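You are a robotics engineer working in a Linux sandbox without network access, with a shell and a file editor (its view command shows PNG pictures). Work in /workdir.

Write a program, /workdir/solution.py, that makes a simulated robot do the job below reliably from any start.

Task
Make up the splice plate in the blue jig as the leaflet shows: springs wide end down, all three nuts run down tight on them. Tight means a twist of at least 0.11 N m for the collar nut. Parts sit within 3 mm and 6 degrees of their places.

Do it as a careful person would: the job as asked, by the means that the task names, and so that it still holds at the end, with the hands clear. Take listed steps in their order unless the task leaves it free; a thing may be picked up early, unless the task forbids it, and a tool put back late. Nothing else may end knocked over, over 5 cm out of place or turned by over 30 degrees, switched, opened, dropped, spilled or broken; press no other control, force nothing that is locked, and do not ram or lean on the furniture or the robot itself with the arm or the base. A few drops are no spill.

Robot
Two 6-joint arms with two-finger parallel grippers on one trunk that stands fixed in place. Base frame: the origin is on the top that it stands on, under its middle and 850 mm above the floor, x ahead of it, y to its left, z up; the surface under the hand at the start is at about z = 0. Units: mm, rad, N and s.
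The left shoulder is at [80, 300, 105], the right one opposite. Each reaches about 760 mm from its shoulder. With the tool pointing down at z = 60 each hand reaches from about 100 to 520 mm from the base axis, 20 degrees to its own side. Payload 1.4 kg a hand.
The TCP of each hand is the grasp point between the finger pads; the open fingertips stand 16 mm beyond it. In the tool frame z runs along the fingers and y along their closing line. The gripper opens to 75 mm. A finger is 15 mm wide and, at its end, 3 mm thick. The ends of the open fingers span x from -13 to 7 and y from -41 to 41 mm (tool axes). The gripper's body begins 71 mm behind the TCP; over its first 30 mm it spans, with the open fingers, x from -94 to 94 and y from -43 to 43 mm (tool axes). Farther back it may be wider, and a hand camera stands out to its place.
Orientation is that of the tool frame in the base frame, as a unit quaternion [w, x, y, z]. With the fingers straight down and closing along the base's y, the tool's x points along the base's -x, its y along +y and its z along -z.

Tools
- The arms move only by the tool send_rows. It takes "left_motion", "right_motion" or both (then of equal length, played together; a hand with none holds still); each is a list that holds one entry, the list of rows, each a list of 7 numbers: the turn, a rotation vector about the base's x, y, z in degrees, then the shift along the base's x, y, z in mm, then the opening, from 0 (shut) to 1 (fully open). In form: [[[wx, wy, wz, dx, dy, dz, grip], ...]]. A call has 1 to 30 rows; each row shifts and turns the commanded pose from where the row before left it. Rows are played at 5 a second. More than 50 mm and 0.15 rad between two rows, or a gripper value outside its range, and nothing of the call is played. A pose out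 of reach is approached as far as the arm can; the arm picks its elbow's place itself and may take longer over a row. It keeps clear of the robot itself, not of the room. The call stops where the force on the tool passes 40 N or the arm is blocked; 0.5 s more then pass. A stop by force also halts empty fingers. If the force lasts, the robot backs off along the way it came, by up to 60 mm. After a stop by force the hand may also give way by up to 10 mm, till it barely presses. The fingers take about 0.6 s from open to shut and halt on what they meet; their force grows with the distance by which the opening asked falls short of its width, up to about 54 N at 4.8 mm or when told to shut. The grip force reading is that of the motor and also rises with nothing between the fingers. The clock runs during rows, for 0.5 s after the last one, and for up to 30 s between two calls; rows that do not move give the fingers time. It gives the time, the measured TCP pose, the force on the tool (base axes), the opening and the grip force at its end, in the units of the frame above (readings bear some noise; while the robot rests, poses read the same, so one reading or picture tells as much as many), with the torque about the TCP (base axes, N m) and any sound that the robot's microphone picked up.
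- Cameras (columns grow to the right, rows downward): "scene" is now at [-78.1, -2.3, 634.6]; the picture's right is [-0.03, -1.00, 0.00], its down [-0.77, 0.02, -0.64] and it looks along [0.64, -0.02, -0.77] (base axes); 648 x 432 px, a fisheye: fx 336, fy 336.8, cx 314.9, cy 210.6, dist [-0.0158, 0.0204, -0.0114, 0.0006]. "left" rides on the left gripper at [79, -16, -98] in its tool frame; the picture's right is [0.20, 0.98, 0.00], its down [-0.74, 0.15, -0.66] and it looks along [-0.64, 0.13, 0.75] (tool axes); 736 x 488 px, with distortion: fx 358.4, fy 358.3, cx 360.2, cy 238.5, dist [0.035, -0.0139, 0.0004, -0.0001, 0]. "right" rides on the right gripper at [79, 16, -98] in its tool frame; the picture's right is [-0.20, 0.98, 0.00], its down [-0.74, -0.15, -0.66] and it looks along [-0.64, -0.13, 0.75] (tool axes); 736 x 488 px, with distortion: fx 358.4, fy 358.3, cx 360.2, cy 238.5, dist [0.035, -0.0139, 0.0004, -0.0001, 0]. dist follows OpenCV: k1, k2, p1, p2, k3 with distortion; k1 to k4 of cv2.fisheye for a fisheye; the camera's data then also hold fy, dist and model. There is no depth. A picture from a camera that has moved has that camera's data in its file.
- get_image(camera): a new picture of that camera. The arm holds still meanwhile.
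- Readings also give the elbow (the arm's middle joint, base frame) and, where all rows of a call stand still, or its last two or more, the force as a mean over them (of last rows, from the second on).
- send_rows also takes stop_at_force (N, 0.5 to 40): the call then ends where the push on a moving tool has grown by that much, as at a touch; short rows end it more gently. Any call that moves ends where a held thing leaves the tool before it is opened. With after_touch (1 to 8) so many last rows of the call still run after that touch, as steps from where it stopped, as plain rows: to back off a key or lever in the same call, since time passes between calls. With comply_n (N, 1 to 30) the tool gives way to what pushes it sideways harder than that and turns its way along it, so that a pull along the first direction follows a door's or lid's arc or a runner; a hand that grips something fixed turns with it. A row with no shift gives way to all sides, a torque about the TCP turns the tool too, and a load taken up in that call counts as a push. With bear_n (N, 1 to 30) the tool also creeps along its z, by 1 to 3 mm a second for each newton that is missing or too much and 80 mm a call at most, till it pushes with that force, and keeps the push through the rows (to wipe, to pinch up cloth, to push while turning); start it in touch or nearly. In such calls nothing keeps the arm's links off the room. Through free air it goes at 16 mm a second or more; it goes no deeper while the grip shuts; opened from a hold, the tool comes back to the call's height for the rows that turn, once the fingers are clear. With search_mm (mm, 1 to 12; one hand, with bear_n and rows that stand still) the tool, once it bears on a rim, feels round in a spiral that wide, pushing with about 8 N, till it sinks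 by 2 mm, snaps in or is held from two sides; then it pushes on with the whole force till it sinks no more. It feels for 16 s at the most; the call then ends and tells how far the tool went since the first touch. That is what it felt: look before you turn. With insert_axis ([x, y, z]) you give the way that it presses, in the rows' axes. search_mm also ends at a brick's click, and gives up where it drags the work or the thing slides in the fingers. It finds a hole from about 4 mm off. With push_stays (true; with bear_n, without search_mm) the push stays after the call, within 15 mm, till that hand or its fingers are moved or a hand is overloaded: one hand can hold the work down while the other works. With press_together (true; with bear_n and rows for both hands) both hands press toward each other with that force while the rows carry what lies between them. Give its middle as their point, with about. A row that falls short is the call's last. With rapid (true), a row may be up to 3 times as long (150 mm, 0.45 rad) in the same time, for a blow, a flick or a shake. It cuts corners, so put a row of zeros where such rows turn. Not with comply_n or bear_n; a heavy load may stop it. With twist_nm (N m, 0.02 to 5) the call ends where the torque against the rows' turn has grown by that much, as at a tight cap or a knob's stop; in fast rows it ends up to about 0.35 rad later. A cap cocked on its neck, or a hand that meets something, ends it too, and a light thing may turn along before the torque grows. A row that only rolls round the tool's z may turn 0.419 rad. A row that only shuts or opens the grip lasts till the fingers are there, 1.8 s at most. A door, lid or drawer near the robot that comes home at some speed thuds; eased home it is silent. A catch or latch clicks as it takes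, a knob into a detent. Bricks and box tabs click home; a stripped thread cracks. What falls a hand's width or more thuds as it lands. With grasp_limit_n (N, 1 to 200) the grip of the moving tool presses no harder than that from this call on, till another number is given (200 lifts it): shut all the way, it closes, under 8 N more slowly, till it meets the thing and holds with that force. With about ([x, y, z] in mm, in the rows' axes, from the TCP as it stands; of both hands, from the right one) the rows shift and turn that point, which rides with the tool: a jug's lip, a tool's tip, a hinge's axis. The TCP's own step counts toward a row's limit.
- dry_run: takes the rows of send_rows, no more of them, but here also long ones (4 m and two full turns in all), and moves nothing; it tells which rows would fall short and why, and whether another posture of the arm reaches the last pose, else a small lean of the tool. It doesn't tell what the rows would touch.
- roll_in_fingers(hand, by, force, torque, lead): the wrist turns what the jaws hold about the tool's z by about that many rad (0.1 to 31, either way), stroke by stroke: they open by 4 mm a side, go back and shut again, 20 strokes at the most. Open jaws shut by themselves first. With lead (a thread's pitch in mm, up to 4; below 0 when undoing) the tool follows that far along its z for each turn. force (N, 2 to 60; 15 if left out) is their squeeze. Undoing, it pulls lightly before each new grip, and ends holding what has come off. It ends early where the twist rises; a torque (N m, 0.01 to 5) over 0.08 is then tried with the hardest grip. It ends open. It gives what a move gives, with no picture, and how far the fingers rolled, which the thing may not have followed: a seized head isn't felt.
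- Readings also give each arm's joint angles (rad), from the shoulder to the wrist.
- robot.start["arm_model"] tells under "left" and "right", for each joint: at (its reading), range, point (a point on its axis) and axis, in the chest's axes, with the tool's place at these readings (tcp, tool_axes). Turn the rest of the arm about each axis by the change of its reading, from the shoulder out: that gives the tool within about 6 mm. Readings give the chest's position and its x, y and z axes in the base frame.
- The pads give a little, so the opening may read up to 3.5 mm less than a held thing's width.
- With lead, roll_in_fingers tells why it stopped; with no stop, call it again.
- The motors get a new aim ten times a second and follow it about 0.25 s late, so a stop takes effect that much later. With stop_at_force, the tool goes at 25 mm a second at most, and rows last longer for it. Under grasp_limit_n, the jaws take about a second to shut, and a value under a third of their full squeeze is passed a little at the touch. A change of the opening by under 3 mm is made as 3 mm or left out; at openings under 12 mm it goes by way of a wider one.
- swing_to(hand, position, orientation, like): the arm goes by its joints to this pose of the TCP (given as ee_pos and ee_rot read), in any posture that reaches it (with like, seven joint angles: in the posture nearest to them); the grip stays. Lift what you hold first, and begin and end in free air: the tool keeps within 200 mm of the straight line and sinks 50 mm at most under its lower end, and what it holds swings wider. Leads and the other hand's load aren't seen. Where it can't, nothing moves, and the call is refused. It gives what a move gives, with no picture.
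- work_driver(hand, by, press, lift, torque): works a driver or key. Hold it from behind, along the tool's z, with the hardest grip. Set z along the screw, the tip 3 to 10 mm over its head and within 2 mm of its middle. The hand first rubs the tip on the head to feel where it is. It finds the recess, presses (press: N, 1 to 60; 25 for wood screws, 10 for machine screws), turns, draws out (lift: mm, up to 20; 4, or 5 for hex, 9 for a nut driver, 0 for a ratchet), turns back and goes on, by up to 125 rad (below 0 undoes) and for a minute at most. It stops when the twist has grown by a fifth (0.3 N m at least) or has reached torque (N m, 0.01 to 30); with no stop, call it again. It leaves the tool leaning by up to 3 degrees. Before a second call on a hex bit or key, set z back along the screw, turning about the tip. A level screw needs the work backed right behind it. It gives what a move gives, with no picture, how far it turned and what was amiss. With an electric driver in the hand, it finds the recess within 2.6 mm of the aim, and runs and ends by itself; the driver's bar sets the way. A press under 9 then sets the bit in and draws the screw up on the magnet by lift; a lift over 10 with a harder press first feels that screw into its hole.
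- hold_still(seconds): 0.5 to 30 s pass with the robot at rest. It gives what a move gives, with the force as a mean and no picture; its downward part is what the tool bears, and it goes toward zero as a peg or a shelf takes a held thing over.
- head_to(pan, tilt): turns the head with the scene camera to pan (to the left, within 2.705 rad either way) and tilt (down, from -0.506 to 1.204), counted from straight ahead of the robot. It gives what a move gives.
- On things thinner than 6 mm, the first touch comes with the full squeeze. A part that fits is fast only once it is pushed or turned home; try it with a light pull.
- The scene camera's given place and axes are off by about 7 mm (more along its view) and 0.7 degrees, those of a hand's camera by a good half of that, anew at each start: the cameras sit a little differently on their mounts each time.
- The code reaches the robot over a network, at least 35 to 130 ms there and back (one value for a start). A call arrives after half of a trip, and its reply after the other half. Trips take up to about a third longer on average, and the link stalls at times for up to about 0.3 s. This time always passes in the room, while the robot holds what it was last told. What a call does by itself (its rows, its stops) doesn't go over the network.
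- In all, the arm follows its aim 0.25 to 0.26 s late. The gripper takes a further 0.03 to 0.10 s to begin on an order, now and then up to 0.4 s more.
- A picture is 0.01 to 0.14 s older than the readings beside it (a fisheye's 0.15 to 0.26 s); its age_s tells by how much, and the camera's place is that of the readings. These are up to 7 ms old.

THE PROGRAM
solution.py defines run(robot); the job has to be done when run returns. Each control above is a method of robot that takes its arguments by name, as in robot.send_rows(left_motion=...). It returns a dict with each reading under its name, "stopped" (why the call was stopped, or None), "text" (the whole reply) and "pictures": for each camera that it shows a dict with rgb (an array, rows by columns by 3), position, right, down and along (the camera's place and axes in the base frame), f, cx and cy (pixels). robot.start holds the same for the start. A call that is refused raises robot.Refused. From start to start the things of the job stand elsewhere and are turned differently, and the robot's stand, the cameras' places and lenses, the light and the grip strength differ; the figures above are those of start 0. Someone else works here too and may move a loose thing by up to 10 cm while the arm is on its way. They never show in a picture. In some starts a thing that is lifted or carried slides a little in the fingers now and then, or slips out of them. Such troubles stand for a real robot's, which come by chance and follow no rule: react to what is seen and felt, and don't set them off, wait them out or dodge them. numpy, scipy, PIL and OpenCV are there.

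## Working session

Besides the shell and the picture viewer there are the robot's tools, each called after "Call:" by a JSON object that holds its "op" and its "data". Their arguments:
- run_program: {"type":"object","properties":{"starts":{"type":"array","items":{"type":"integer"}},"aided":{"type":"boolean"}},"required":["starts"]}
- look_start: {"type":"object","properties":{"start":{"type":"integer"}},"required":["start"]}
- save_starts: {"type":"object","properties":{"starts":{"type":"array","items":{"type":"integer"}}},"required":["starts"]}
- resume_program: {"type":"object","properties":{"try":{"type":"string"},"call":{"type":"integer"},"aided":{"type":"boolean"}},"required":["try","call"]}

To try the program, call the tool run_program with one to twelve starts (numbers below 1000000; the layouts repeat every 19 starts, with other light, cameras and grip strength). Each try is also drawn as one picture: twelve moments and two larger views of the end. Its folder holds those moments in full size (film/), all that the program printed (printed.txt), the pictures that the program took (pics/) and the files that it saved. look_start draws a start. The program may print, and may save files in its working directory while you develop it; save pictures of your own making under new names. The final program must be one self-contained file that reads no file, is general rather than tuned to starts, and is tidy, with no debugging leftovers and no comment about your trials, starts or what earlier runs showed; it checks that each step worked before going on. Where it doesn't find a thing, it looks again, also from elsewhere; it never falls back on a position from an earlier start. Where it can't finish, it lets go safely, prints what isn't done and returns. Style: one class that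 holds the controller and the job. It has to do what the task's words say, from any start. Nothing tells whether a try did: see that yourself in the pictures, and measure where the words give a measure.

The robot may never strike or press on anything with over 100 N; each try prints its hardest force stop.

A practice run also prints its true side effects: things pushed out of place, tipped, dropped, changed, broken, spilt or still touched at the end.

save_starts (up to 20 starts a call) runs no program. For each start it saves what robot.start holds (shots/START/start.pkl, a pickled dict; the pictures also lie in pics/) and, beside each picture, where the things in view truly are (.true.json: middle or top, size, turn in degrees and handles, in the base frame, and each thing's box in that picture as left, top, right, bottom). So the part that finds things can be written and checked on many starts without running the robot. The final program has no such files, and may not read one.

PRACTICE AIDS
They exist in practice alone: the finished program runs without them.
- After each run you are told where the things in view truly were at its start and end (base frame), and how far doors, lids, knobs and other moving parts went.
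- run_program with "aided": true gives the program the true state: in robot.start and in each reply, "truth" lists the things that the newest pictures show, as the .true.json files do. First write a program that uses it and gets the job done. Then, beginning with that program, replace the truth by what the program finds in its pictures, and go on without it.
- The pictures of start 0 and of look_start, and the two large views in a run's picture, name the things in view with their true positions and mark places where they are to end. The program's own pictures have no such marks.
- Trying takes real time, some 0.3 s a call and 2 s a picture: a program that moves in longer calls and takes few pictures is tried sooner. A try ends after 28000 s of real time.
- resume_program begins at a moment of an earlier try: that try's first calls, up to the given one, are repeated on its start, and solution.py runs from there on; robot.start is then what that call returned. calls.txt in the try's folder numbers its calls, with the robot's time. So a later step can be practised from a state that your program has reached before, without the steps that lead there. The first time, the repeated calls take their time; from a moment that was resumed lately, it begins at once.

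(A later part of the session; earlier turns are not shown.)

```bash
cd /workdir; cat src/70_measure.py src/75_handle.py src/80_nuts.py src/85_job.py
```

```text
    # --------------------------------------------------------------------------------- measuring

    @staticmethod
    def refit(view, thing):
        """A loose thing fitted anew, near to where and how it was last seen."""
        kind, upright = thing.kind, lean_of(thing.pose) < 8
        if kind is PLATE or not upright:
            poses = [nudged(thing.pose, np.r_[0, 0, 0, 0, 0, yaw]) for yaw in (-4, 0, 4)]
        else:
            poses = [pose_of(thing.pose[:3, 3], rotation) for rotation in kind.attitudes[0]]
        tilt = 0.7 if upright else 4
        return best_fit(view, kind, poses, shift_grid(13, 1), (3, 3, 2, tilt, tilt, 15))

    def locate(self, view, thing, doubt=False):
        """Measures a loose thing in a close picture; in doubt, also how it may lie otherwise."""
        kind, on_jig = thing.kind, jig_solid(np.r_[thing.pose[:2, 3], BOARD_TOP]) < 0
        rest = view if kind is PLATE or on_jig else self.quiet(view, thing)
        best = self.refit(rest, thing)
        if (doubt or best.match < SURE) and best.match < (FAIR if on_jig else 0.75):
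            other = (find_plate(view) if kind is PLATE else
                     recognise(self.quiet(view, thing), middle(kind, thing.pose), [kind], self.ground, 16))
            best = other if other.match > best.match - 0.04 * doubt else best
        if best.match < FAINT:
            self.loose, self.lost_at = without(self.loose, thing), thing.pose[:3, 3]
            self.scan(view)
            raise RuntimeError(f'the {kind.name} is no longer where it was seen')
        thing.pose, thing.match = best.pose, best.match

    def check_load(self, view):
        """Measures how the held part lies in the fingers, in which it may have slid or swung."""
        arm, tool = view.arm, view.tool
        kind, pose = arm.held.kind, tool @ arm.held.pose
        bare = SimpleNamespace(**{**vars(view), 'clear': np.ones_like(view.clear)})
        others = self.screen(arm, tool, arm.held)

        def screen(points):
            return np.minimum(finger_solid(apply(inverse(tool), points), view.opening) - 0.8, others(points))

        across, pad = tool[:3, 1], backed(tool, 3 - FINGER_TIP)
        down = unit(-EZ + across[2] * across)
        axes = np.array([np.cross(across, down), across, down]).T
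        sigmas = (2, 0.5, 1.5, 0.7, 2.5, 4 if kind in (BOLT, SPRING) else 0.7)
        depths, yaws, aside = (range(-6, 25, 3), (-20, 0, 20), 2.8) if kind is BOLT else (range(-6, 10, 3), [0], 7)
        best = refined(bare, kind, pose, sigmas, screen, axes)
        for pitches, margin in (([0], 0.04), ([-4, 4] if kind is PLATE else [-14, 14], 0.07)):
            starts = [nudged(pad, np.r_[depth * down, pitch * across]) @ inverse(pad) @ pose
                      @ pose_of(rotation=turn(EZ, yaw)) for depth, pitch, yaw in product(depths, pitches, yaws)]
            other = best_fit(bare, kind, starts, shift_grid(aside, 0.7, [axes[:, 0]]), sigmas, screen, axes)
            best = other if other.match > max(best.match + margin, FAINT) else best
        arm.held.match = best.match
        if best.match > 0.25:
            arm.held.pose = inverse(tool) @ best.pose

    def check_bolt(self, view, place):
        """Measures where the tip of the bolt at a place is, by what shows of it above the other parts."""
        bolt, *above = [thing for thing in self.fitted if thing.place == place or thing.kind is PLATE]
        top = max(thing.kind.seat + thing.kind.height for thing in above)
        others = self.screen(view.arm, view.tool, bolt)
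        upright = pose_of((*bolt.pose[:2, 3], BOLT.seat), turn(EZ, 90))
        fit = refined(view, BOLT, upright, (1.2, 1.2, 0.3, 0.3, 0.3, 2),
                      lambda points: np.minimum(others(points), points[..., 2] - top - 1))
        if fit.match > 0.3:
            bolt.pose = fit.pose
        return apply(bolt.pose, EZ * BOLT.height)[:2]

    def check_seat(self, view, kind, place):
        """The part of this kind as a picture shows it at a place: on its seat, or stuck on its way there."""
        screen, rotations = self.screen(view.arm, view.tool), [turn(EZ, 90)]
        if kind in (SPRING, NUT):
            rotations = kind.attitudes[0]
        heights = np.arange(kind.seat, NUT_DOWN - 1, -2.5) if kind is NUT else [kind.seat]
        poses = [pose_of((0, place, height), rotation) for height, rotation in product(heights, rotations)]
        sigmas = (2, 2, 1.5 if kind is NUT else 0.3, 0.7, 0.7, 15 if len(rotations) > 1 else 2)
        seated = best_fit(view, kind, poses, shift_grid(2 if kind in (BOLT, NUT) else 5, 0.7), sigmas, screen)
        if kind is not BOLT:
            return seated
        poses = [nudged(pose_of((0, place, height), turn(EZ, 90)), np.r_[0, 0, 0, turn_step])
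                 for height, turn_step in product((FRAME_TOP - 4, FRAME_TOP), shift_grid(20, 10))]
        stuck = best_fit(view, kind, poses, shift_grid(4, 1), (2, 2, 1, 4, 4, 6), screen)
        return stuck if stuck.match > seated.match + 0.06 else seated

    def inspect_place(self, kind, place, seen=NOTHING):
        """The best sight of a part of this kind at a place, from as many sides as it takes."""
        for swing in SWINGS:
            view = seen.match < FAIR and self.inspect_point(np.array([0, place, kind.seat + 10]), 190, swing)
            if view:
                seen = best_of([seen, self.check_seat(view, kind, place)])
        return seen

    # ---------------------------------------------------------------------------------- handling

    def approach(self, thing, place):
        """Brings a hand over a loose thing and measures it; returns the move that is planned for it."""
        for visit in range(5):
            move = self.plan(thing, place)
            if move:
                arm, above = move.grip.arm, backed(thing.pose @ move.grip.pose, APPROACH)
                step = step_between(self.tool(arm), self.eased(arm, above))
                arm.grip = min(1.0, move.grip.opening / FULL_OPENING)
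                if visit and np.linalg.norm(step[:3]) < 20 and np.linalg.norm(step[3:]) < 12:
                    return move
                self.travel(arm, above)
                view = self.look(arm)
            else:
                view = visit < 2 and self.inspect_point(middle(thing.kind, thing.pose), 210, SWINGS[visit])
            if not view:
                break
            self.locate(view, thing, doubt=visit == 0)
        raise RuntimeError(f'the {thing.kind.name} cannot be gripped where it lies')

    def take(self, thing, grip):
        """Closes the hand on a loose thing that it is over."""
        arm, kind, before = grip.arm, thing.kind, thing.pose
        self.glide(arm, backed(before @ grip.pose, kind.height - grip.hold.level + grip.hold.bite + 6), 8, rest=1)
        self.locate(self.look(arm), thing)
        goal = pose_of(middle(kind, thing.pose) - middle(kind, before)) @ before @ grip.pose
        beyond = 3.5 if grip.hold.bite < 3 else 0.0
        if self.advance(arm, backed(goal, -beyond), goal[:3, 2], free=4 + beyond) > 8:
            raise RuntimeError(f'the fingers met something on their way to the {kind.name}')
        held = inverse(self.tool(arm)) @ thing.pose
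        held[1, 3] -= apply(held, EZ * grip.hold.level)[1]
        self.set_opening(arm, 0, grasp_limit_n=kind.squeeze)
        if abs(self.opening(arm) - grip.hold.width) > 3.5:
            raise RuntimeError(f'the fingers closed badly on the {kind.name}')
        yaw = bearing(thing.pose[:3, 0])
        arm.held = SimpleNamespace(kind=kind, pose=held, width=self.opening(arm), grip=grip, home=thing.pose,
                                   facing=turn(EZ, yaw - wrapped(yaw - 90, kind.repeat)), failures=thing.failures)
        self.loose = without(self.loose, thing)

    def lift(self, arm, height=30.0):
        self.glide(arm, self.eased(arm, shifted(self.tool(arm), EZ * height)), 6)

    def withdraw(self, arm, wider=14.0):
        """Opens the fingers and draws the hand back along them."""
        self.set_opening(arm, self.opening(arm) + wider)
        self.glide(arm, backed(self.tool(arm), 25), 6)
        self.glide(arm, self.eased(arm, backed(self.tool(arm), APPROACH - 25)), 10, rest=1)

    def let_go(self, arm):
        """Leaves the held thing where it is, among the loose ones, and returns it."""
        thing, arm.held = arm.held, None
        thing.pose, thing.match = self.tool(arm) @ thing.pose, 1.0
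        self.loose.append(thing)
        self.withdraw(arm)
        return thing

    def lay_down(self, arm, goals):
        """Sets the held part down at the best of these poses, else where it came from."""
        self.check_load(self.look(arm))
        _, goal = self.best_goal(arm, arm.held, arm.held.pose, goals, self.opening(arm) + 12)
        goal = arm.held.home if goal is None else goal
        self.travel(arm, shifted(goal, EZ * 40) @ inverse(arm.held.pose))
        self.check_load(self.look(arm))
        self.glide(arm, shifted(goal, EZ * 14) @ inverse(arm.held.pose), 8)
        for _ in range(3):
            if self.advance(arm, shifted(goal, EZ * -12) @ inverse(arm.held.pose)) < 18:
                break
        thing = self.let_go(arm)
        self.locate(self.look(arm), thing, doubt=True)

    @staticmethod
    def over(arm, spot, height):
        """The tool's pose that holds its part upright over a spot, with its underside at a height."""
        return pose_of((*spot, height), arm.held.facing) @ inverse(arm.held.pose)

    def underside(self, arm):
        return (self.tool(arm) @ arm.held.pose)[2, 3]

    def wriggle(self, arm):
        """Presses the held part lightly, and circles and twists it, so that it slips off a rim that it sticks on."""
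        start, share = self.underside(arm), np.linspace(0, 1, 25)
        swell, angle, zero = np.sin(np.pi * share), 4 * np.pi * share, np.zeros(25)
        path = np.c_[2.8 * swell * np.cos(angle), 2.8 * swell * np.sin(angle), -PRESS * np.minimum(1, 5 * share),
                     zero, zero, arm.held.kind.twist * swell * np.sin(1.5 * angle)]
        self.play(arm, [*np.diff(path, axis=0), STILL])
        self.play(arm, [np.r_[0, 0, 0.8 * max(0.0, PRESS + self.underside(arm) - start), 0, 0, 0]])

    def enter(self, arm, place):
        """Brings the held part over its place and feels it into the pocket or onto the bolt."""
        kind, spot = arm.held.kind, (0, place)
        _, seat = self.best_goal(arm, arm.held, arm.held.pose, self.seats(kind, place), self.opening(arm) + 12)
        if seat is None:
            raise RuntimeError(f'the {kind.name} lies awkwardly in the fingers')
        arm.held.facing = seat[:3, :3]
        self.travel(arm, self.over(arm, spot, kind.mouth + 32))
        view = self.look(arm)
        self.check_load(view)
        if kind not in (BOLT, PLATE):
            spot = self.check_bolt(view, place)
        for aim in np.add(spot, ((0, 0), (0, 0), (1.5, 0), (-1.5, 0), (0, 1.5), (0, -1.5))):
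            self.advance(arm, self.over(arm, aim, kind.mouth + 7), free=3)
            self.check_load(self.look(arm))
            inside = self.over(arm, aim, kind.mouth - 6)
            if self.advance(arm, inside, gate=7.5, press=kind is NUT) > 2 and kind is not NUT:
                self.wriggle(arm)
                self.advance(arm, inside, gate=np.inf)
            if self.underside(arm) < entry_height(kind):
                return
            self.glide(arm, self.over(arm, aim, kind.mouth + 16), 6)
        raise RuntimeError(f'the {kind.name} does not enter its place')

    def lower(self, arm, place):
        """Brings a part that has entered its place down on the middle of its seat."""
        kind, spot = arm.held.kind, (0, place)
        gate = np.inf if kind in (BOLT, PLATE) else None
        if kind is not BOLT:
            self.advance(arm, self.over(arm, spot, kind.seat + 7), gate=gate, free=3)
            self.check_load(self.look(arm))
            self.settle(arm, self.over(arm, spot, max(self.underside(arm), kind.seat + 4)), 0.6, 4)
        for allowance in (3, 4.5, 4.5):
            self.advance(arm, self.over(arm, spot, kind.seat - 10), gate=gate)
            # The fingertips reach below a washer, and touch the plate before it does.
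            bottom = apply(self.tool(arm), EZ * FINGER_TIP)[2] if kind is WASHER else self.underside(arm)
            if bottom < kind.seat + allowance:
                if kind is BOLT:
                    self.settle(arm, self.over(arm, spot, bottom + 0.4), 0.6, 4)
                return
            if gate:
                self.wriggle(arm)
        raise RuntimeError(f'the {kind.name} does not go down to its seat')

    def release(self, arm, place):
        """Lets go of a part on its seat, and measures how it sits there."""
        thing = self.let_go(arm)
        kind = thing.kind
        seen = self.inspect_place(kind, place, self.check_seat(self.look(arm), kind, place))
        if seen.match > FAINT:
            thing.pose = seen.pose
        elif kind is BOLT:
            self.loose, self.lost_at = without(self.loose, thing), thing.pose[:3, 3]
            raise RuntimeError('the bolt has not stayed in its pocket')
        else:
            thing.pose[2, 3] = kind.seat
        return thing

    # ------------------------------------------------------------------------- running nuts down

    def stroke_limits(self, arm, place):
        """The highest and the lowest yaw of the tool between which the arm can turn a nut at a place."""
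        spot = np.array([0, place, BOLT_TOP + 15])
        yaws = bearing(spot - self.base_of(arm)) + np.arange(-140, 141, 2)
        runs = groupby(yaws, lambda yaw: self.strain(arm, pose_of(spot, pointing(yaw))) < np.inf)
        longest = max((list(run) for free, run in runs if free), key=len)
        return longest[-1] - 2, longest[0] + 2

    def check_nut(self, view, nut, place):
        """Measures a nut on its bolt."""
        poses = [pose_of((0, place, nut.pose[2, 3] + rise), rotation)
                 for rotation, rise in product(NUT.attitudes[0], (-1.5, 1.5))]
        fit = best_fit(view, NUT, poses, shift_grid(2.5, 0.7), (1, 1, 2, 0.7, 0.7, 15))
        if fit.match < FAINT:
            raise RuntimeError('the nut is no longer on its bolt')
        nut.pose = fit.pose

    def regrip(self, arm, nut, place, yaw, highest, squeeze):
        """Opens the fingers, goes back from a yaw as far as the arm can, and grips the nut's flats at a new yaw."""
        def over(heading):
            flats = NUT.holds[0]
            return pose_of(apply(nut.pose, EZ * flats.level) + EZ * (FINGER_TIP - flats.bite), pointing(heading))

        def on_flats(heading):
            return min(highest, heading - wrapped(heading - bearing(nut.pose[:3, 0]), NUT.repeat))

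        self.set_opening(arm, 36)
        start = on_flats(highest - 18)
        self.roll(arm, over(yaw), start - yaw, 16)
        self.check_nut(self.look(arm), nut, place)
        start = on_flats(start)
        self.settle(arm, over(start), 1.0, 3)
        self.set_opening(arm, 0, grasp_limit_n=squeeze)
        if abs(self.opening(arm) - NUT.holds[0].width) > 3.5:
            raise RuntimeError('the fingers closed badly on the nut')
        return start

    def run_down(self, arm, place):
        """Screws the held nut down, stroke by stroke, until it is down and resists a slow turn as well."""
        def yaw_near(expected):
            return expected + wrapped(bearing(-self.tool(arm)[:3, 0]) - expected)

        highest, lowest_yaw = self.stroke_limits(arm, place)
        nut, arm.held = arm.held, None
        nut.pose = self.tool(arm) @ nut.pose
        self.lost_at = nut.pose[:3, 3]
        yaw, run, stalls = yaw_near((highest + lowest_yaw) / 2), 0.0, 0
        for _ in range(24):
            degrees = max(lowest_yaw - yaw, -60 if stalls else -360)
            sink = -degrees / 360 * THREAD_LEAD + (1.5 if 0 < run < 700 else 0)
            ran = self.roll(arm, self.tool(arm), degrees, 4 if stalls else 16, sink, twist_nm=TIGHT)
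            turned, stalls = yaw_near(yaw + degrees / 2) - yaw, 0 if ran else stalls + 1
            nut.pose, run = nudged(nut.pose, np.r_[0, 0, turned / 360 * THREAD_LEAD, 0, 0, turned]), run - turned
            if stalls >= 2 and (run > 1500 or nut.pose[2, 3] < NUT_DOWN + 3):
                self.withdraw(arm)
                self.lost_at = None
                return nut
            yaw = self.regrip(arm, nut, place, yaw + turned, highest, 40 if stalls else 15)
        raise RuntimeError('the nut does not run down')

    # ----------------------------------------------------------------------------------- the job

    def next_part(self, kind, place):
        """The loose part to go on with: one that is at the place already, else the most promising."""
        def candidates():
            return [thing for thing in self.loose if thing.kind is kind]

        def away(thing):
            return np.linalg.norm(thing.pose[:2, 3] - (0, place)) > 25

        if self.lost_at is not None and np.linalg.norm(self.lost_at[:2] - (0, place)) < 60:
            seen = self.inspect_place(kind, place)
            if seen.match > FAIR:
                self.loose.append(seen)
        if self.lost_at is not None or all(thing.failures == 3 for thing in candidates()):
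            self.search([kind], FAINT)
        if not candidates():
            raise RuntimeError(f'no {kind.name} was found')
        return min(candidates(), key=lambda thing: (away(thing), thing.failures, thing.match < FAIR, -thing.pose[1, 3]))

    def attempt(self, kind, place):
        """Moves one part of a kind toward its place; tells whether it now sits there."""
        thing = self.next_part(kind, place)
        if not sits(thing, place):
            thing.failures += 1
            move = self.approach(thing, place)
            arm, entered = move.grip.arm, has_entered(thing, place)
            self.take(thing, move.grip)
            if not move.direct:
                arm.held.failures -= 2
                self.lift(arm)
                self.lay_down(arm, move.goals)
                return False
            if not entered:
                self.lift(arm)
                self.enter(arm, place)
            if kind is NUT:
                thing = self.run_down(arm, place)
            else:
                self.lower(arm, place)
                thing = self.release(arm, place)
                if not sits(thing, place):
                    return False
        thing.place = place
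        self.loose = [other for other in self.loose if not clash(thing, other)]
        self.fitted.append(thing)
        return True

    def recover(self, place):
        """After trouble, sets down what a hand still holds and draws the hands up."""
        for arm in self.arms:
            if arm.held:
                kind, goals = arm.held.kind, []
                self.glide(arm, self.lifted(arm, self.tool(arm)), 8)
                if kind is not PLATE:
                    spots = self.relay_spots(SimpleNamespace(kind=kind, pose=arm.held.home), place)
                    goals = self.lay_goals(kind, arm.held.grip, kind.rights_from, spots)
                self.lay_down(arm, goals)
            elif not arm.parked and self.tool(arm)[2, 3] < TRAVEL_HEIGHT + 10:
                self.withdraw(arm, 12 if arm.grip == 0 else 0)

    def fit(self, kind, place):
        """Gets one part to its place, in spite of troubles on the way."""
        trouble = None
        for _ in range(14):
            try:
                if trouble:
                    self.recover(place)
                trouble = None
                if self.attempt(kind, place):
                    return
            except self.troubles as error:
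                trouble = error
        raise RuntimeError(trouble or f'the {kind.name} does not come to sit at its place')

    def stand_clear(self):
        """Leaves both hands empty and away from the work."""
        with suppress(*self.troubles):
            self.recover(0.0)
        for arm in self.arms:
            with suppress(*self.troubles):
                if arm.held:
                    self.advance(arm, shifted(self.tool(arm), -EZ * self.tool(arm)[2, 3]))
                    self.let_go(arm)
                self.park(arm)

    def work(self):
        """Does the whole job, and says how it ended."""
        try:
            self.find_jig()
            for arm in self.arms:
                self.calibrate(arm)
            if not self.working():
                raise RuntimeError('neither hand camera finds the jig')
            self.search(STEPS, FAIR, swings=[0])
            for kind in STEPS:
                for place in POCKETS if kind.count > 1 else [0.0]:
                    self.fit(kind, place)
        except self.troubles as error:
            print(f'Stopped, as {error}.')
        self.stand_clear()
        undone = [(kind, kind.count - sum(thing.kind is kind for thing in self.fitted)) for kind in STEPS]
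        if any(count for _, count in undone):
            print('Not fitted:', ', '.join(f'{count} x {kind.name}' for kind, count in undone if count))
        else:
            print('The splice plate is made up and its three nuts are tight.')


def run(robot):
    SpliceJob(robot).work()
```

```bash
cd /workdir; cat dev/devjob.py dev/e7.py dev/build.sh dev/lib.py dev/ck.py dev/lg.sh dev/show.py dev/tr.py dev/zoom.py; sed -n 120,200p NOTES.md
```

```text
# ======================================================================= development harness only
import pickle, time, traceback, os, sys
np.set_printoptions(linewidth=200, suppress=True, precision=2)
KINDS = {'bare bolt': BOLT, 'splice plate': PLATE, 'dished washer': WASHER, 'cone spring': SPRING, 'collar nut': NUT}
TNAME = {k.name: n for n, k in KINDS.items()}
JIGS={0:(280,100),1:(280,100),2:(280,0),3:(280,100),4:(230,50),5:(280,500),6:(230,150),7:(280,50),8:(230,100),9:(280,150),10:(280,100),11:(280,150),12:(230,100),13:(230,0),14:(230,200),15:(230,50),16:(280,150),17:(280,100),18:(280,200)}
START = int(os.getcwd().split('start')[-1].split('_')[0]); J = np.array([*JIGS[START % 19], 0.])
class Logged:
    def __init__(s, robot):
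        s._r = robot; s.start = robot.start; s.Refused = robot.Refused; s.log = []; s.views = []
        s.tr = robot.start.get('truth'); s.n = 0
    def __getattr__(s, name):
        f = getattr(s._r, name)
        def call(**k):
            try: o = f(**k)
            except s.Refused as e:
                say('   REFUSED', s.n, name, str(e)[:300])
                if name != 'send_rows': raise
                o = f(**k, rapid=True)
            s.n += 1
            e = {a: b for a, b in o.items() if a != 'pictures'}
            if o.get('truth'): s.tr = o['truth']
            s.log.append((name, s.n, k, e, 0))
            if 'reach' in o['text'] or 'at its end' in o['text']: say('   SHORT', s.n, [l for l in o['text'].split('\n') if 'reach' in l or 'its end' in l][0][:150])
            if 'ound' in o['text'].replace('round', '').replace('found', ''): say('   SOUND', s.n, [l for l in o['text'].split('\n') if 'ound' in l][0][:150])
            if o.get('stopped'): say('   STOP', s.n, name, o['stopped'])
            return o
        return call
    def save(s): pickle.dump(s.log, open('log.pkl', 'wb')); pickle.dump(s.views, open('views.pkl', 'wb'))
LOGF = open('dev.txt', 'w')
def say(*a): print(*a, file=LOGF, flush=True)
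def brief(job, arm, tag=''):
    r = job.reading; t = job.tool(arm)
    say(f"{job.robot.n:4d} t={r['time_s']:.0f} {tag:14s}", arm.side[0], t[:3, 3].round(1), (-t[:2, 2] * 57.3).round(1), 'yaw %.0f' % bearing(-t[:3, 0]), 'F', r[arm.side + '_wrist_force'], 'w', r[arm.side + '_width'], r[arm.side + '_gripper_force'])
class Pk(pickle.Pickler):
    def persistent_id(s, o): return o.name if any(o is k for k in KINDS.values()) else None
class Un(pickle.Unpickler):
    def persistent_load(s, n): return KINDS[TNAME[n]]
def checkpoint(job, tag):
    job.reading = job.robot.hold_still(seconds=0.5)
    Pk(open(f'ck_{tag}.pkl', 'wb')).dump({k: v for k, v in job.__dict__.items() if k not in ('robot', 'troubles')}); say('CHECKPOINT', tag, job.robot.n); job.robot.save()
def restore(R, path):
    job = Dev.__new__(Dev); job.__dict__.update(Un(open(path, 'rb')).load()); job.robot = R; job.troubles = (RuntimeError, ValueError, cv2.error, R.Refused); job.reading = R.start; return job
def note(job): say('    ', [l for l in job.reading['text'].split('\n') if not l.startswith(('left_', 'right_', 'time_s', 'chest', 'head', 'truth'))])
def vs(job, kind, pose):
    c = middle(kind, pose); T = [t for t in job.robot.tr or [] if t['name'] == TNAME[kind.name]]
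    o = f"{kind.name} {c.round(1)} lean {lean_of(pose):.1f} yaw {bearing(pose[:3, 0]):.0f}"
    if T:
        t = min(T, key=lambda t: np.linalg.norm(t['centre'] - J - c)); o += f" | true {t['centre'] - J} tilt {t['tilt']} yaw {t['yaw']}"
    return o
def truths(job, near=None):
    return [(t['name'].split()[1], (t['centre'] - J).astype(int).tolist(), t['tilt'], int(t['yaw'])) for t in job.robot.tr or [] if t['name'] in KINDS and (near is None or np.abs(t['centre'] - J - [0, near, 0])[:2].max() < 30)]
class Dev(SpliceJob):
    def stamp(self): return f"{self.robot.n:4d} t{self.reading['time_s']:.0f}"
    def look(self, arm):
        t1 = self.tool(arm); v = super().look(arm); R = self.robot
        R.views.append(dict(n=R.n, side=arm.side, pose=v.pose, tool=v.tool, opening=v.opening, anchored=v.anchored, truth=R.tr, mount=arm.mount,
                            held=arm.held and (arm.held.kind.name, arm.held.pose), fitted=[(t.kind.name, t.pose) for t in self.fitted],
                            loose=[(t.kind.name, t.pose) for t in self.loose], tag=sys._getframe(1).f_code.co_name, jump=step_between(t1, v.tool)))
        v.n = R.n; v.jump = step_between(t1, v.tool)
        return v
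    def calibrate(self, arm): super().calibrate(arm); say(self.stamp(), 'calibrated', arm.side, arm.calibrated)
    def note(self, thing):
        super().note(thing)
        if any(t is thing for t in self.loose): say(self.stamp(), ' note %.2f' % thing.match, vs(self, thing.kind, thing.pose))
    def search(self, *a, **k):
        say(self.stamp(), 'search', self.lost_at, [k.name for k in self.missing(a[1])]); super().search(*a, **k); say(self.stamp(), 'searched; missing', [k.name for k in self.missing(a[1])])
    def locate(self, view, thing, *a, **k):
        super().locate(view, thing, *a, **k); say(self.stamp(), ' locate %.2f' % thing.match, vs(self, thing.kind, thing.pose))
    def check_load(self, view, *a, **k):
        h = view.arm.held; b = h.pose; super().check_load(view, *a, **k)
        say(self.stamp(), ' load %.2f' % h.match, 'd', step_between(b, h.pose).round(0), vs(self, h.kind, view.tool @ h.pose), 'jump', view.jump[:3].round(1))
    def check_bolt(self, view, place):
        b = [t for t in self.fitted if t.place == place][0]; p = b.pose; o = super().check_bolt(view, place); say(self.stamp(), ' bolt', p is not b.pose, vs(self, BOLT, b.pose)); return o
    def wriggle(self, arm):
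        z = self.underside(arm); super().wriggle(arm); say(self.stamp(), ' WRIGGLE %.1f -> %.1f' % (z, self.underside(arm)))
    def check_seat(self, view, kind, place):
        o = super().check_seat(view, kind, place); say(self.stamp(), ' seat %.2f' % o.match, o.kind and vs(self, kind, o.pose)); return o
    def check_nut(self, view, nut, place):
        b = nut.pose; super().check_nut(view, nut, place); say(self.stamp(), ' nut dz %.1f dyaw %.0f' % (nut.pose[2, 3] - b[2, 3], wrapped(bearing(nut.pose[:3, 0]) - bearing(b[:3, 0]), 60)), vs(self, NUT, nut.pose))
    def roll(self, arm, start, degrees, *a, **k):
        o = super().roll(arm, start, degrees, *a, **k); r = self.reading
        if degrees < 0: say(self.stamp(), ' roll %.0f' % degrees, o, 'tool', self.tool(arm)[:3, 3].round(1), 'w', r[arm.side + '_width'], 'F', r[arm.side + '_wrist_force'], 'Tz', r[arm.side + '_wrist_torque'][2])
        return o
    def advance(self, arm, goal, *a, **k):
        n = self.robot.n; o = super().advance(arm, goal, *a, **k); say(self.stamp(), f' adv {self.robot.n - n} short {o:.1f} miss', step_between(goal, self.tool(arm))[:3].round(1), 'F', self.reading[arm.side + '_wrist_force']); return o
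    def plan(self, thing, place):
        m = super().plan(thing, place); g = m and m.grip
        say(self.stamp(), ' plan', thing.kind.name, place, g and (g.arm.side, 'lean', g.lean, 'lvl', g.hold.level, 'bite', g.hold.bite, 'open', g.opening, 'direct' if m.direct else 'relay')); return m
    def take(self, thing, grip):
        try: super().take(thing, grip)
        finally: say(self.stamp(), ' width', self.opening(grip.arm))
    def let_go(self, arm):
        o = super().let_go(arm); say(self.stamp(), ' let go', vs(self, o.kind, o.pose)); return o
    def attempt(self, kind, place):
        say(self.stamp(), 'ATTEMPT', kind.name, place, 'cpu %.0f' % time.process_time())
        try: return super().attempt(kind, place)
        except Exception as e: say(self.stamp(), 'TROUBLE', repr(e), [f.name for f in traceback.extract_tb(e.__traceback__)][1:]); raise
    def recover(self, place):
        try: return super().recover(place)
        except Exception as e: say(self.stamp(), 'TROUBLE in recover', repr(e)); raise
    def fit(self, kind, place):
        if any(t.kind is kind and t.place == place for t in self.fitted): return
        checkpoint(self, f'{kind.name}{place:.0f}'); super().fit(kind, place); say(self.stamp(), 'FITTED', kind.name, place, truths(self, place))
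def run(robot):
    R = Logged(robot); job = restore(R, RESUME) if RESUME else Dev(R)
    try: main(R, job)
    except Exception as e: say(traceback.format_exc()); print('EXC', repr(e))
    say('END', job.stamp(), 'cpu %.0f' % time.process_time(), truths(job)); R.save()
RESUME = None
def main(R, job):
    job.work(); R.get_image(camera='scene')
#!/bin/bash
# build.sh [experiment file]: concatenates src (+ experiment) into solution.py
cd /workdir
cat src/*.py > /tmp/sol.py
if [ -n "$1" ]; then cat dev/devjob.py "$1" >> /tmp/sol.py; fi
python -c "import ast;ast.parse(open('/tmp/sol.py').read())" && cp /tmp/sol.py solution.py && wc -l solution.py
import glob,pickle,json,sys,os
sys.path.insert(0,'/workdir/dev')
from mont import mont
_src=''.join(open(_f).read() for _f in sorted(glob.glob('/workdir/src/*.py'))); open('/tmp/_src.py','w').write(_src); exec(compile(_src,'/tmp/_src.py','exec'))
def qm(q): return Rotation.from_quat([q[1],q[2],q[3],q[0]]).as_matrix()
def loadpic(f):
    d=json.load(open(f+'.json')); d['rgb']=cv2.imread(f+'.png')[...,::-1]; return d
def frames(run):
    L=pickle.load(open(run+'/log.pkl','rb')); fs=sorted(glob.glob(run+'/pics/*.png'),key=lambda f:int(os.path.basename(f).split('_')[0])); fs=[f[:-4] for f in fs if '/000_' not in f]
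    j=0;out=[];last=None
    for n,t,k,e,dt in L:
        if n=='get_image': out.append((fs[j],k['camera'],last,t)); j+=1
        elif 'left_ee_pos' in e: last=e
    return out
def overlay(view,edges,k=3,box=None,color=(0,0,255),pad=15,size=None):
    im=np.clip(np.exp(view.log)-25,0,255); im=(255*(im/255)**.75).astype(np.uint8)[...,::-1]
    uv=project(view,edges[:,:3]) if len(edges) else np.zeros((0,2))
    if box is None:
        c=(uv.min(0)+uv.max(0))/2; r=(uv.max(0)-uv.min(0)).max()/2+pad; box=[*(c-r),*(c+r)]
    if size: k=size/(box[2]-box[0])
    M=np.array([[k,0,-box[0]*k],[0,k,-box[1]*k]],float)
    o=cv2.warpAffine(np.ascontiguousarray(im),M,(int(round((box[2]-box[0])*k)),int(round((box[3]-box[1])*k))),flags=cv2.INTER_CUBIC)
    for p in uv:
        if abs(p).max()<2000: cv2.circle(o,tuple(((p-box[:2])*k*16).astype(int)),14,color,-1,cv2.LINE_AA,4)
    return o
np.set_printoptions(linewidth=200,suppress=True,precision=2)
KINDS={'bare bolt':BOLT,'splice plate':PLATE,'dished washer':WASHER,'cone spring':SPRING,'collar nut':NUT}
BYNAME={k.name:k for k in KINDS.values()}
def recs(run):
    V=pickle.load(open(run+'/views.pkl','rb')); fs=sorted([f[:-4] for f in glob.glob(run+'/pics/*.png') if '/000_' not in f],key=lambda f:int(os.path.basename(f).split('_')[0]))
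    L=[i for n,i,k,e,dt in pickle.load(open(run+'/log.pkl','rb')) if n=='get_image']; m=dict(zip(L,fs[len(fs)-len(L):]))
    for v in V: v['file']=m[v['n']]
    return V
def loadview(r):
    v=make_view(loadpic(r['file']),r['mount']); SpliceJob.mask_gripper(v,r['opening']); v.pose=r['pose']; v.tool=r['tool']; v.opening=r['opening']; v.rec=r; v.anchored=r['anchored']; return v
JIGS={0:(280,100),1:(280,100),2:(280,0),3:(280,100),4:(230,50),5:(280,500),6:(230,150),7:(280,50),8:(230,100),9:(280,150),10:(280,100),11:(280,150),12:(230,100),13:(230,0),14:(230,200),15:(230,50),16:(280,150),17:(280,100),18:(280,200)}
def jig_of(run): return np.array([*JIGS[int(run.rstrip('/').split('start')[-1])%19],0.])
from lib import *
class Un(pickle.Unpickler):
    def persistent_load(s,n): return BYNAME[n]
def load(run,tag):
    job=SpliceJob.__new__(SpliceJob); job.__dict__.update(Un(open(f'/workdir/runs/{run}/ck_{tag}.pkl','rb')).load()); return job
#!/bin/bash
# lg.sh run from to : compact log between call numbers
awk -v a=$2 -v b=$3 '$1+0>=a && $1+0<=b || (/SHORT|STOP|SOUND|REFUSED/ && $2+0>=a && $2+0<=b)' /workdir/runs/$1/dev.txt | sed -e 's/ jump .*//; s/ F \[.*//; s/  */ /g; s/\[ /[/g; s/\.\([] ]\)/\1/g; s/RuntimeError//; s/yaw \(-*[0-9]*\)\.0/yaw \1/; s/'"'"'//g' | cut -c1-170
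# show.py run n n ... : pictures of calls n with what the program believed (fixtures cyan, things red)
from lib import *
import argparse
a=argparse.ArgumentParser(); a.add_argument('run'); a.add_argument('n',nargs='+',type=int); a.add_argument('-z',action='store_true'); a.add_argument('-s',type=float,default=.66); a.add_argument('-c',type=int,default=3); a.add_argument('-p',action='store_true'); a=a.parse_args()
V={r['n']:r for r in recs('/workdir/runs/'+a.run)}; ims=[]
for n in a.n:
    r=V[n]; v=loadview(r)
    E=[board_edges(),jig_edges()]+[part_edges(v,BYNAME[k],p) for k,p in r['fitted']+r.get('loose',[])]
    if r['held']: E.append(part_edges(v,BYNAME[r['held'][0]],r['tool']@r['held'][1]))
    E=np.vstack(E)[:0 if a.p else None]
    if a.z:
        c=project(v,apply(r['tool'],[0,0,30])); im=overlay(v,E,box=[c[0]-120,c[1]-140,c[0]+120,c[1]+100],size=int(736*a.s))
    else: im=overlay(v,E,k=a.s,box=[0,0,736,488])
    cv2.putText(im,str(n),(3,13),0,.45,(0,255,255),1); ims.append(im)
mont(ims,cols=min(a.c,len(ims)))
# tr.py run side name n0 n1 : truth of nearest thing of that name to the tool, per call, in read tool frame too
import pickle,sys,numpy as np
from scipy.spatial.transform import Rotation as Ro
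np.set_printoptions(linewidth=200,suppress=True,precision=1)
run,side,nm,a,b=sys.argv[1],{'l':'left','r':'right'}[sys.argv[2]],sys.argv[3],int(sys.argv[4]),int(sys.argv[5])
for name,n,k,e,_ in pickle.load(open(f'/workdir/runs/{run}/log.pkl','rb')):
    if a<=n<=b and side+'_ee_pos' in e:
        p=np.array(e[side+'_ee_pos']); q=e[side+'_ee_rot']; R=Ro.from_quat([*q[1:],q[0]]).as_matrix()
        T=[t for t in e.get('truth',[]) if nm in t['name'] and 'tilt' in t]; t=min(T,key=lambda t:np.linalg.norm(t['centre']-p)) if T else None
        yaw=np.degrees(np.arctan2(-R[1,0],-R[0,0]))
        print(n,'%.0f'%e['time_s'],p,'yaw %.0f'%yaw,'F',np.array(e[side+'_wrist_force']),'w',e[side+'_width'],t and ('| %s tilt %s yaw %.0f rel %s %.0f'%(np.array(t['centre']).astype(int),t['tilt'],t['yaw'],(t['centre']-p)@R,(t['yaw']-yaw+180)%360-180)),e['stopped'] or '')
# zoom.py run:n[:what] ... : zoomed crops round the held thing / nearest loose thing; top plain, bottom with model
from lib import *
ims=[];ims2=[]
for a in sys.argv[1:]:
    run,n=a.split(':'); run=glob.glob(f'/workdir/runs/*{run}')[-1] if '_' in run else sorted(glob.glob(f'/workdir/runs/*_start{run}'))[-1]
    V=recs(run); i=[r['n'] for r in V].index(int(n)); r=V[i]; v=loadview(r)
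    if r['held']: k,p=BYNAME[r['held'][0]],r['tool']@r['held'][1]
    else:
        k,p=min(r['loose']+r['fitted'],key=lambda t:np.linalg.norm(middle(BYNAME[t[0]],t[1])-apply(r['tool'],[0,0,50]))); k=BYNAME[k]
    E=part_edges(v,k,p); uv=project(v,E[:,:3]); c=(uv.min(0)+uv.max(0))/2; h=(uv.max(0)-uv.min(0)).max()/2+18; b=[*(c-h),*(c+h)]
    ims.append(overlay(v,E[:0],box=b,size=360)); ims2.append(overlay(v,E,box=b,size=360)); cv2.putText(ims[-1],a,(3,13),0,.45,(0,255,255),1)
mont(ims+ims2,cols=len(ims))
```

```bash
cd /workdir; for s in 46 49 56; do echo "== $s"; grep -n "TROUBLE\|ATTEMPT nut" runs/014_start$s/dev.txt | cut -c1-170 | head -30; done
```

```text
== 46
152: 396 t662 TROUBLE RuntimeError('the washer is no longer where it was seen') ['attempt', 'take', 'take', 'locate', 'locate']
161: 405 t680 TROUBLE RuntimeError('the washer is no longer where it was seen') ['attempt', 'take', 'take', 'locate', 'locate']
285: 680 t982 ATTEMPT nut 100.0 cpu 203
297: 706 t1019 ATTEMPT nut 100.0 cpu 206
332: 807 t1197 ATTEMPT nut 0.0 cpu 209
344: 835 t1235 ATTEMPT nut 0.0 cpu 211
347: 840 t1250 TROUBLE RuntimeError('the nut is no longer where it was seen') ['attempt', 'approach', 'locate', 'locate']
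348: 843 t1255 ATTEMPT nut 0.0 cpu 212
359: 858 t1286 TROUBLE RuntimeError('the fingers closed badly on the nut') ['attempt', 'take', 'take']
360: 861 t1291 ATTEMPT nut 0.0 cpu 221
372: 888 t1327 ATTEMPT nut 0.0 cpu 225
407: 983 t1503 ATTEMPT nut -100.0 cpu 228
418:1006 t1591 TROUBLE RuntimeError('the nut cannot be gripped where it lies') ['attempt', 'approach']
419:1009 t1596 ATTEMPT nut -100.0 cpu 242
435:1048 t1651 TROUBLE RuntimeError('the fingers closed badly on the nut') ['attempt', 'run_down', 'regrip']
436:1051 t1656 ATTEMPT nut -100.0 cpu 244
448:1069 t1682 TROUBLE RuntimeError('the fingers closed badly on the nut') ['attempt', 'run_down', 'regrip']
449:1072 t1686 ATTEMPT nut -100.0 cpu 245
== 49
28:  94 t281 TROUBLE RuntimeError('the bolt cannot be gripped where it lies') ['attempt', 'approach']
80: 225 t426 TROUBLE RuntimeError('the bolt is no longer where it was seen') ['attempt', 'approach', 'locate', 'locate']
89: 232 t441 TROUBLE RuntimeError('the bolt cannot be gripped where it lies') ['attempt', 'approach']
173: 437 t697 TROUBLE RuntimeError('the washer is no longer where it was seen') ['attempt', 'approach', 'locate', 'locate']
262: 609 t893 TROUBLE RuntimeError('the spring is no longer where it was seen') ['attempt', 'approach', 'locate', 'locate']
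334: 781 t1094 ATTEMPT nut 100.0 cpu 206
346: 809 t1131 ATTEMPT nut 100.0 cpu 208
381: 908 t1302 ATTEMPT nut 0.0 cpu 211
393: 937 t1342 ATTEMPT nut 0.0 cpu 214
406: 969 t1388 TROUBLE RuntimeError('the nut is no longer on its bolt') ['attempt', 'run_down', 'regrip', 'check_nut', 'check_nut']
407: 972 t1393 ATTEMPT nut 0.0 cpu 216
440:1048 t1533 ATTEMPT nut -100.0 cpu 218
454:1083 t1585 ATTEMPT nut -100.0 cpu 226
466:1115 t1631 ATTEMPT nut -100.0 cpu 235
478:1146 t1675 ATTEMPT nut -100.0 cpu 239
== 56
174: 411 t560 TROUBLE RuntimeError('the fingers closed badly on the washer') ['attempt', 'take', 'take']
323:1031 t1591 ATTEMPT nut 100.0 cpu 243
358:1128 t1764 ATTEMPT nut 0.0 cpu 246
370:1157 t1803 ATTEMPT nut 0.0 cpu 248
405:1254 t1976 ATTEMPT nut -100.0 cpu 251
417:1285 t2025 ATTEMPT nut -100.0 cpu 258
428:1296 t2058 TROUBLE RuntimeError('the nut cannot be gripped where it lies') ['attempt', 'approach']
429:1299 t2064 ATTEMPT nut -100.0 cpu 274
440:1309 t2088 TROUBLE RuntimeError('the nut cannot be gripped where it lies') ['attempt', 'approach']
441:1312 t2093 ATTEMPT nut -100.0 cpu 288
443:1316 t2106 TROUBLE RuntimeError('the nut is no longer where it was seen') ['attempt', 'approach', 'locate', 'locate']
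444:1319 t2114 ATTEMPT nut -100.0 cpu 293
457:1331 t2148 TROUBLE RuntimeError('the nut cannot be gripped where it lies') ['attempt', 'approach']
458:1334 t2154 ATTEMPT nut -100.0 cpu 307
469:1344 t2180 TROUBLE RuntimeError('the nut cannot be gripped where it lies') ['attempt', 'approach']
470:1347 t2185 ATTEMPT nut -100.0 cpu 323
485:1664 t2888 TROUBLE RuntimeError('the nut cannot be gripped where it lies') ['attempt', 'approach']
486:1667 t2893 ATTEMPT nut -100.0 cpu 444
497:1677 t2921 TROUBLE RuntimeError('the nut cannot be gripped where it lies') ['attempt', 'approach']
498:1680 t2926 ATTEMPT nut -100.0 cpu 461
509:1690 t2950 TROUBLE RuntimeError('the nut cannot be gripped where it lies') ['attempt', 'approach']
510:1693 t2955 ATTEMPT nut -100.0 cpu 475
521:1703 t2983 TROUBLE RuntimeError('the nut cannot be gripped where it lies') ['attempt', 'approach']
522:1706 t2988 ATTEMPT nut -100.0 cpu 492
536:1739 t3036 ATTEMPT nut -100.0 cpu 504
548:1766 t3073 ATTEMPT nut -100.0 cpu 509
```

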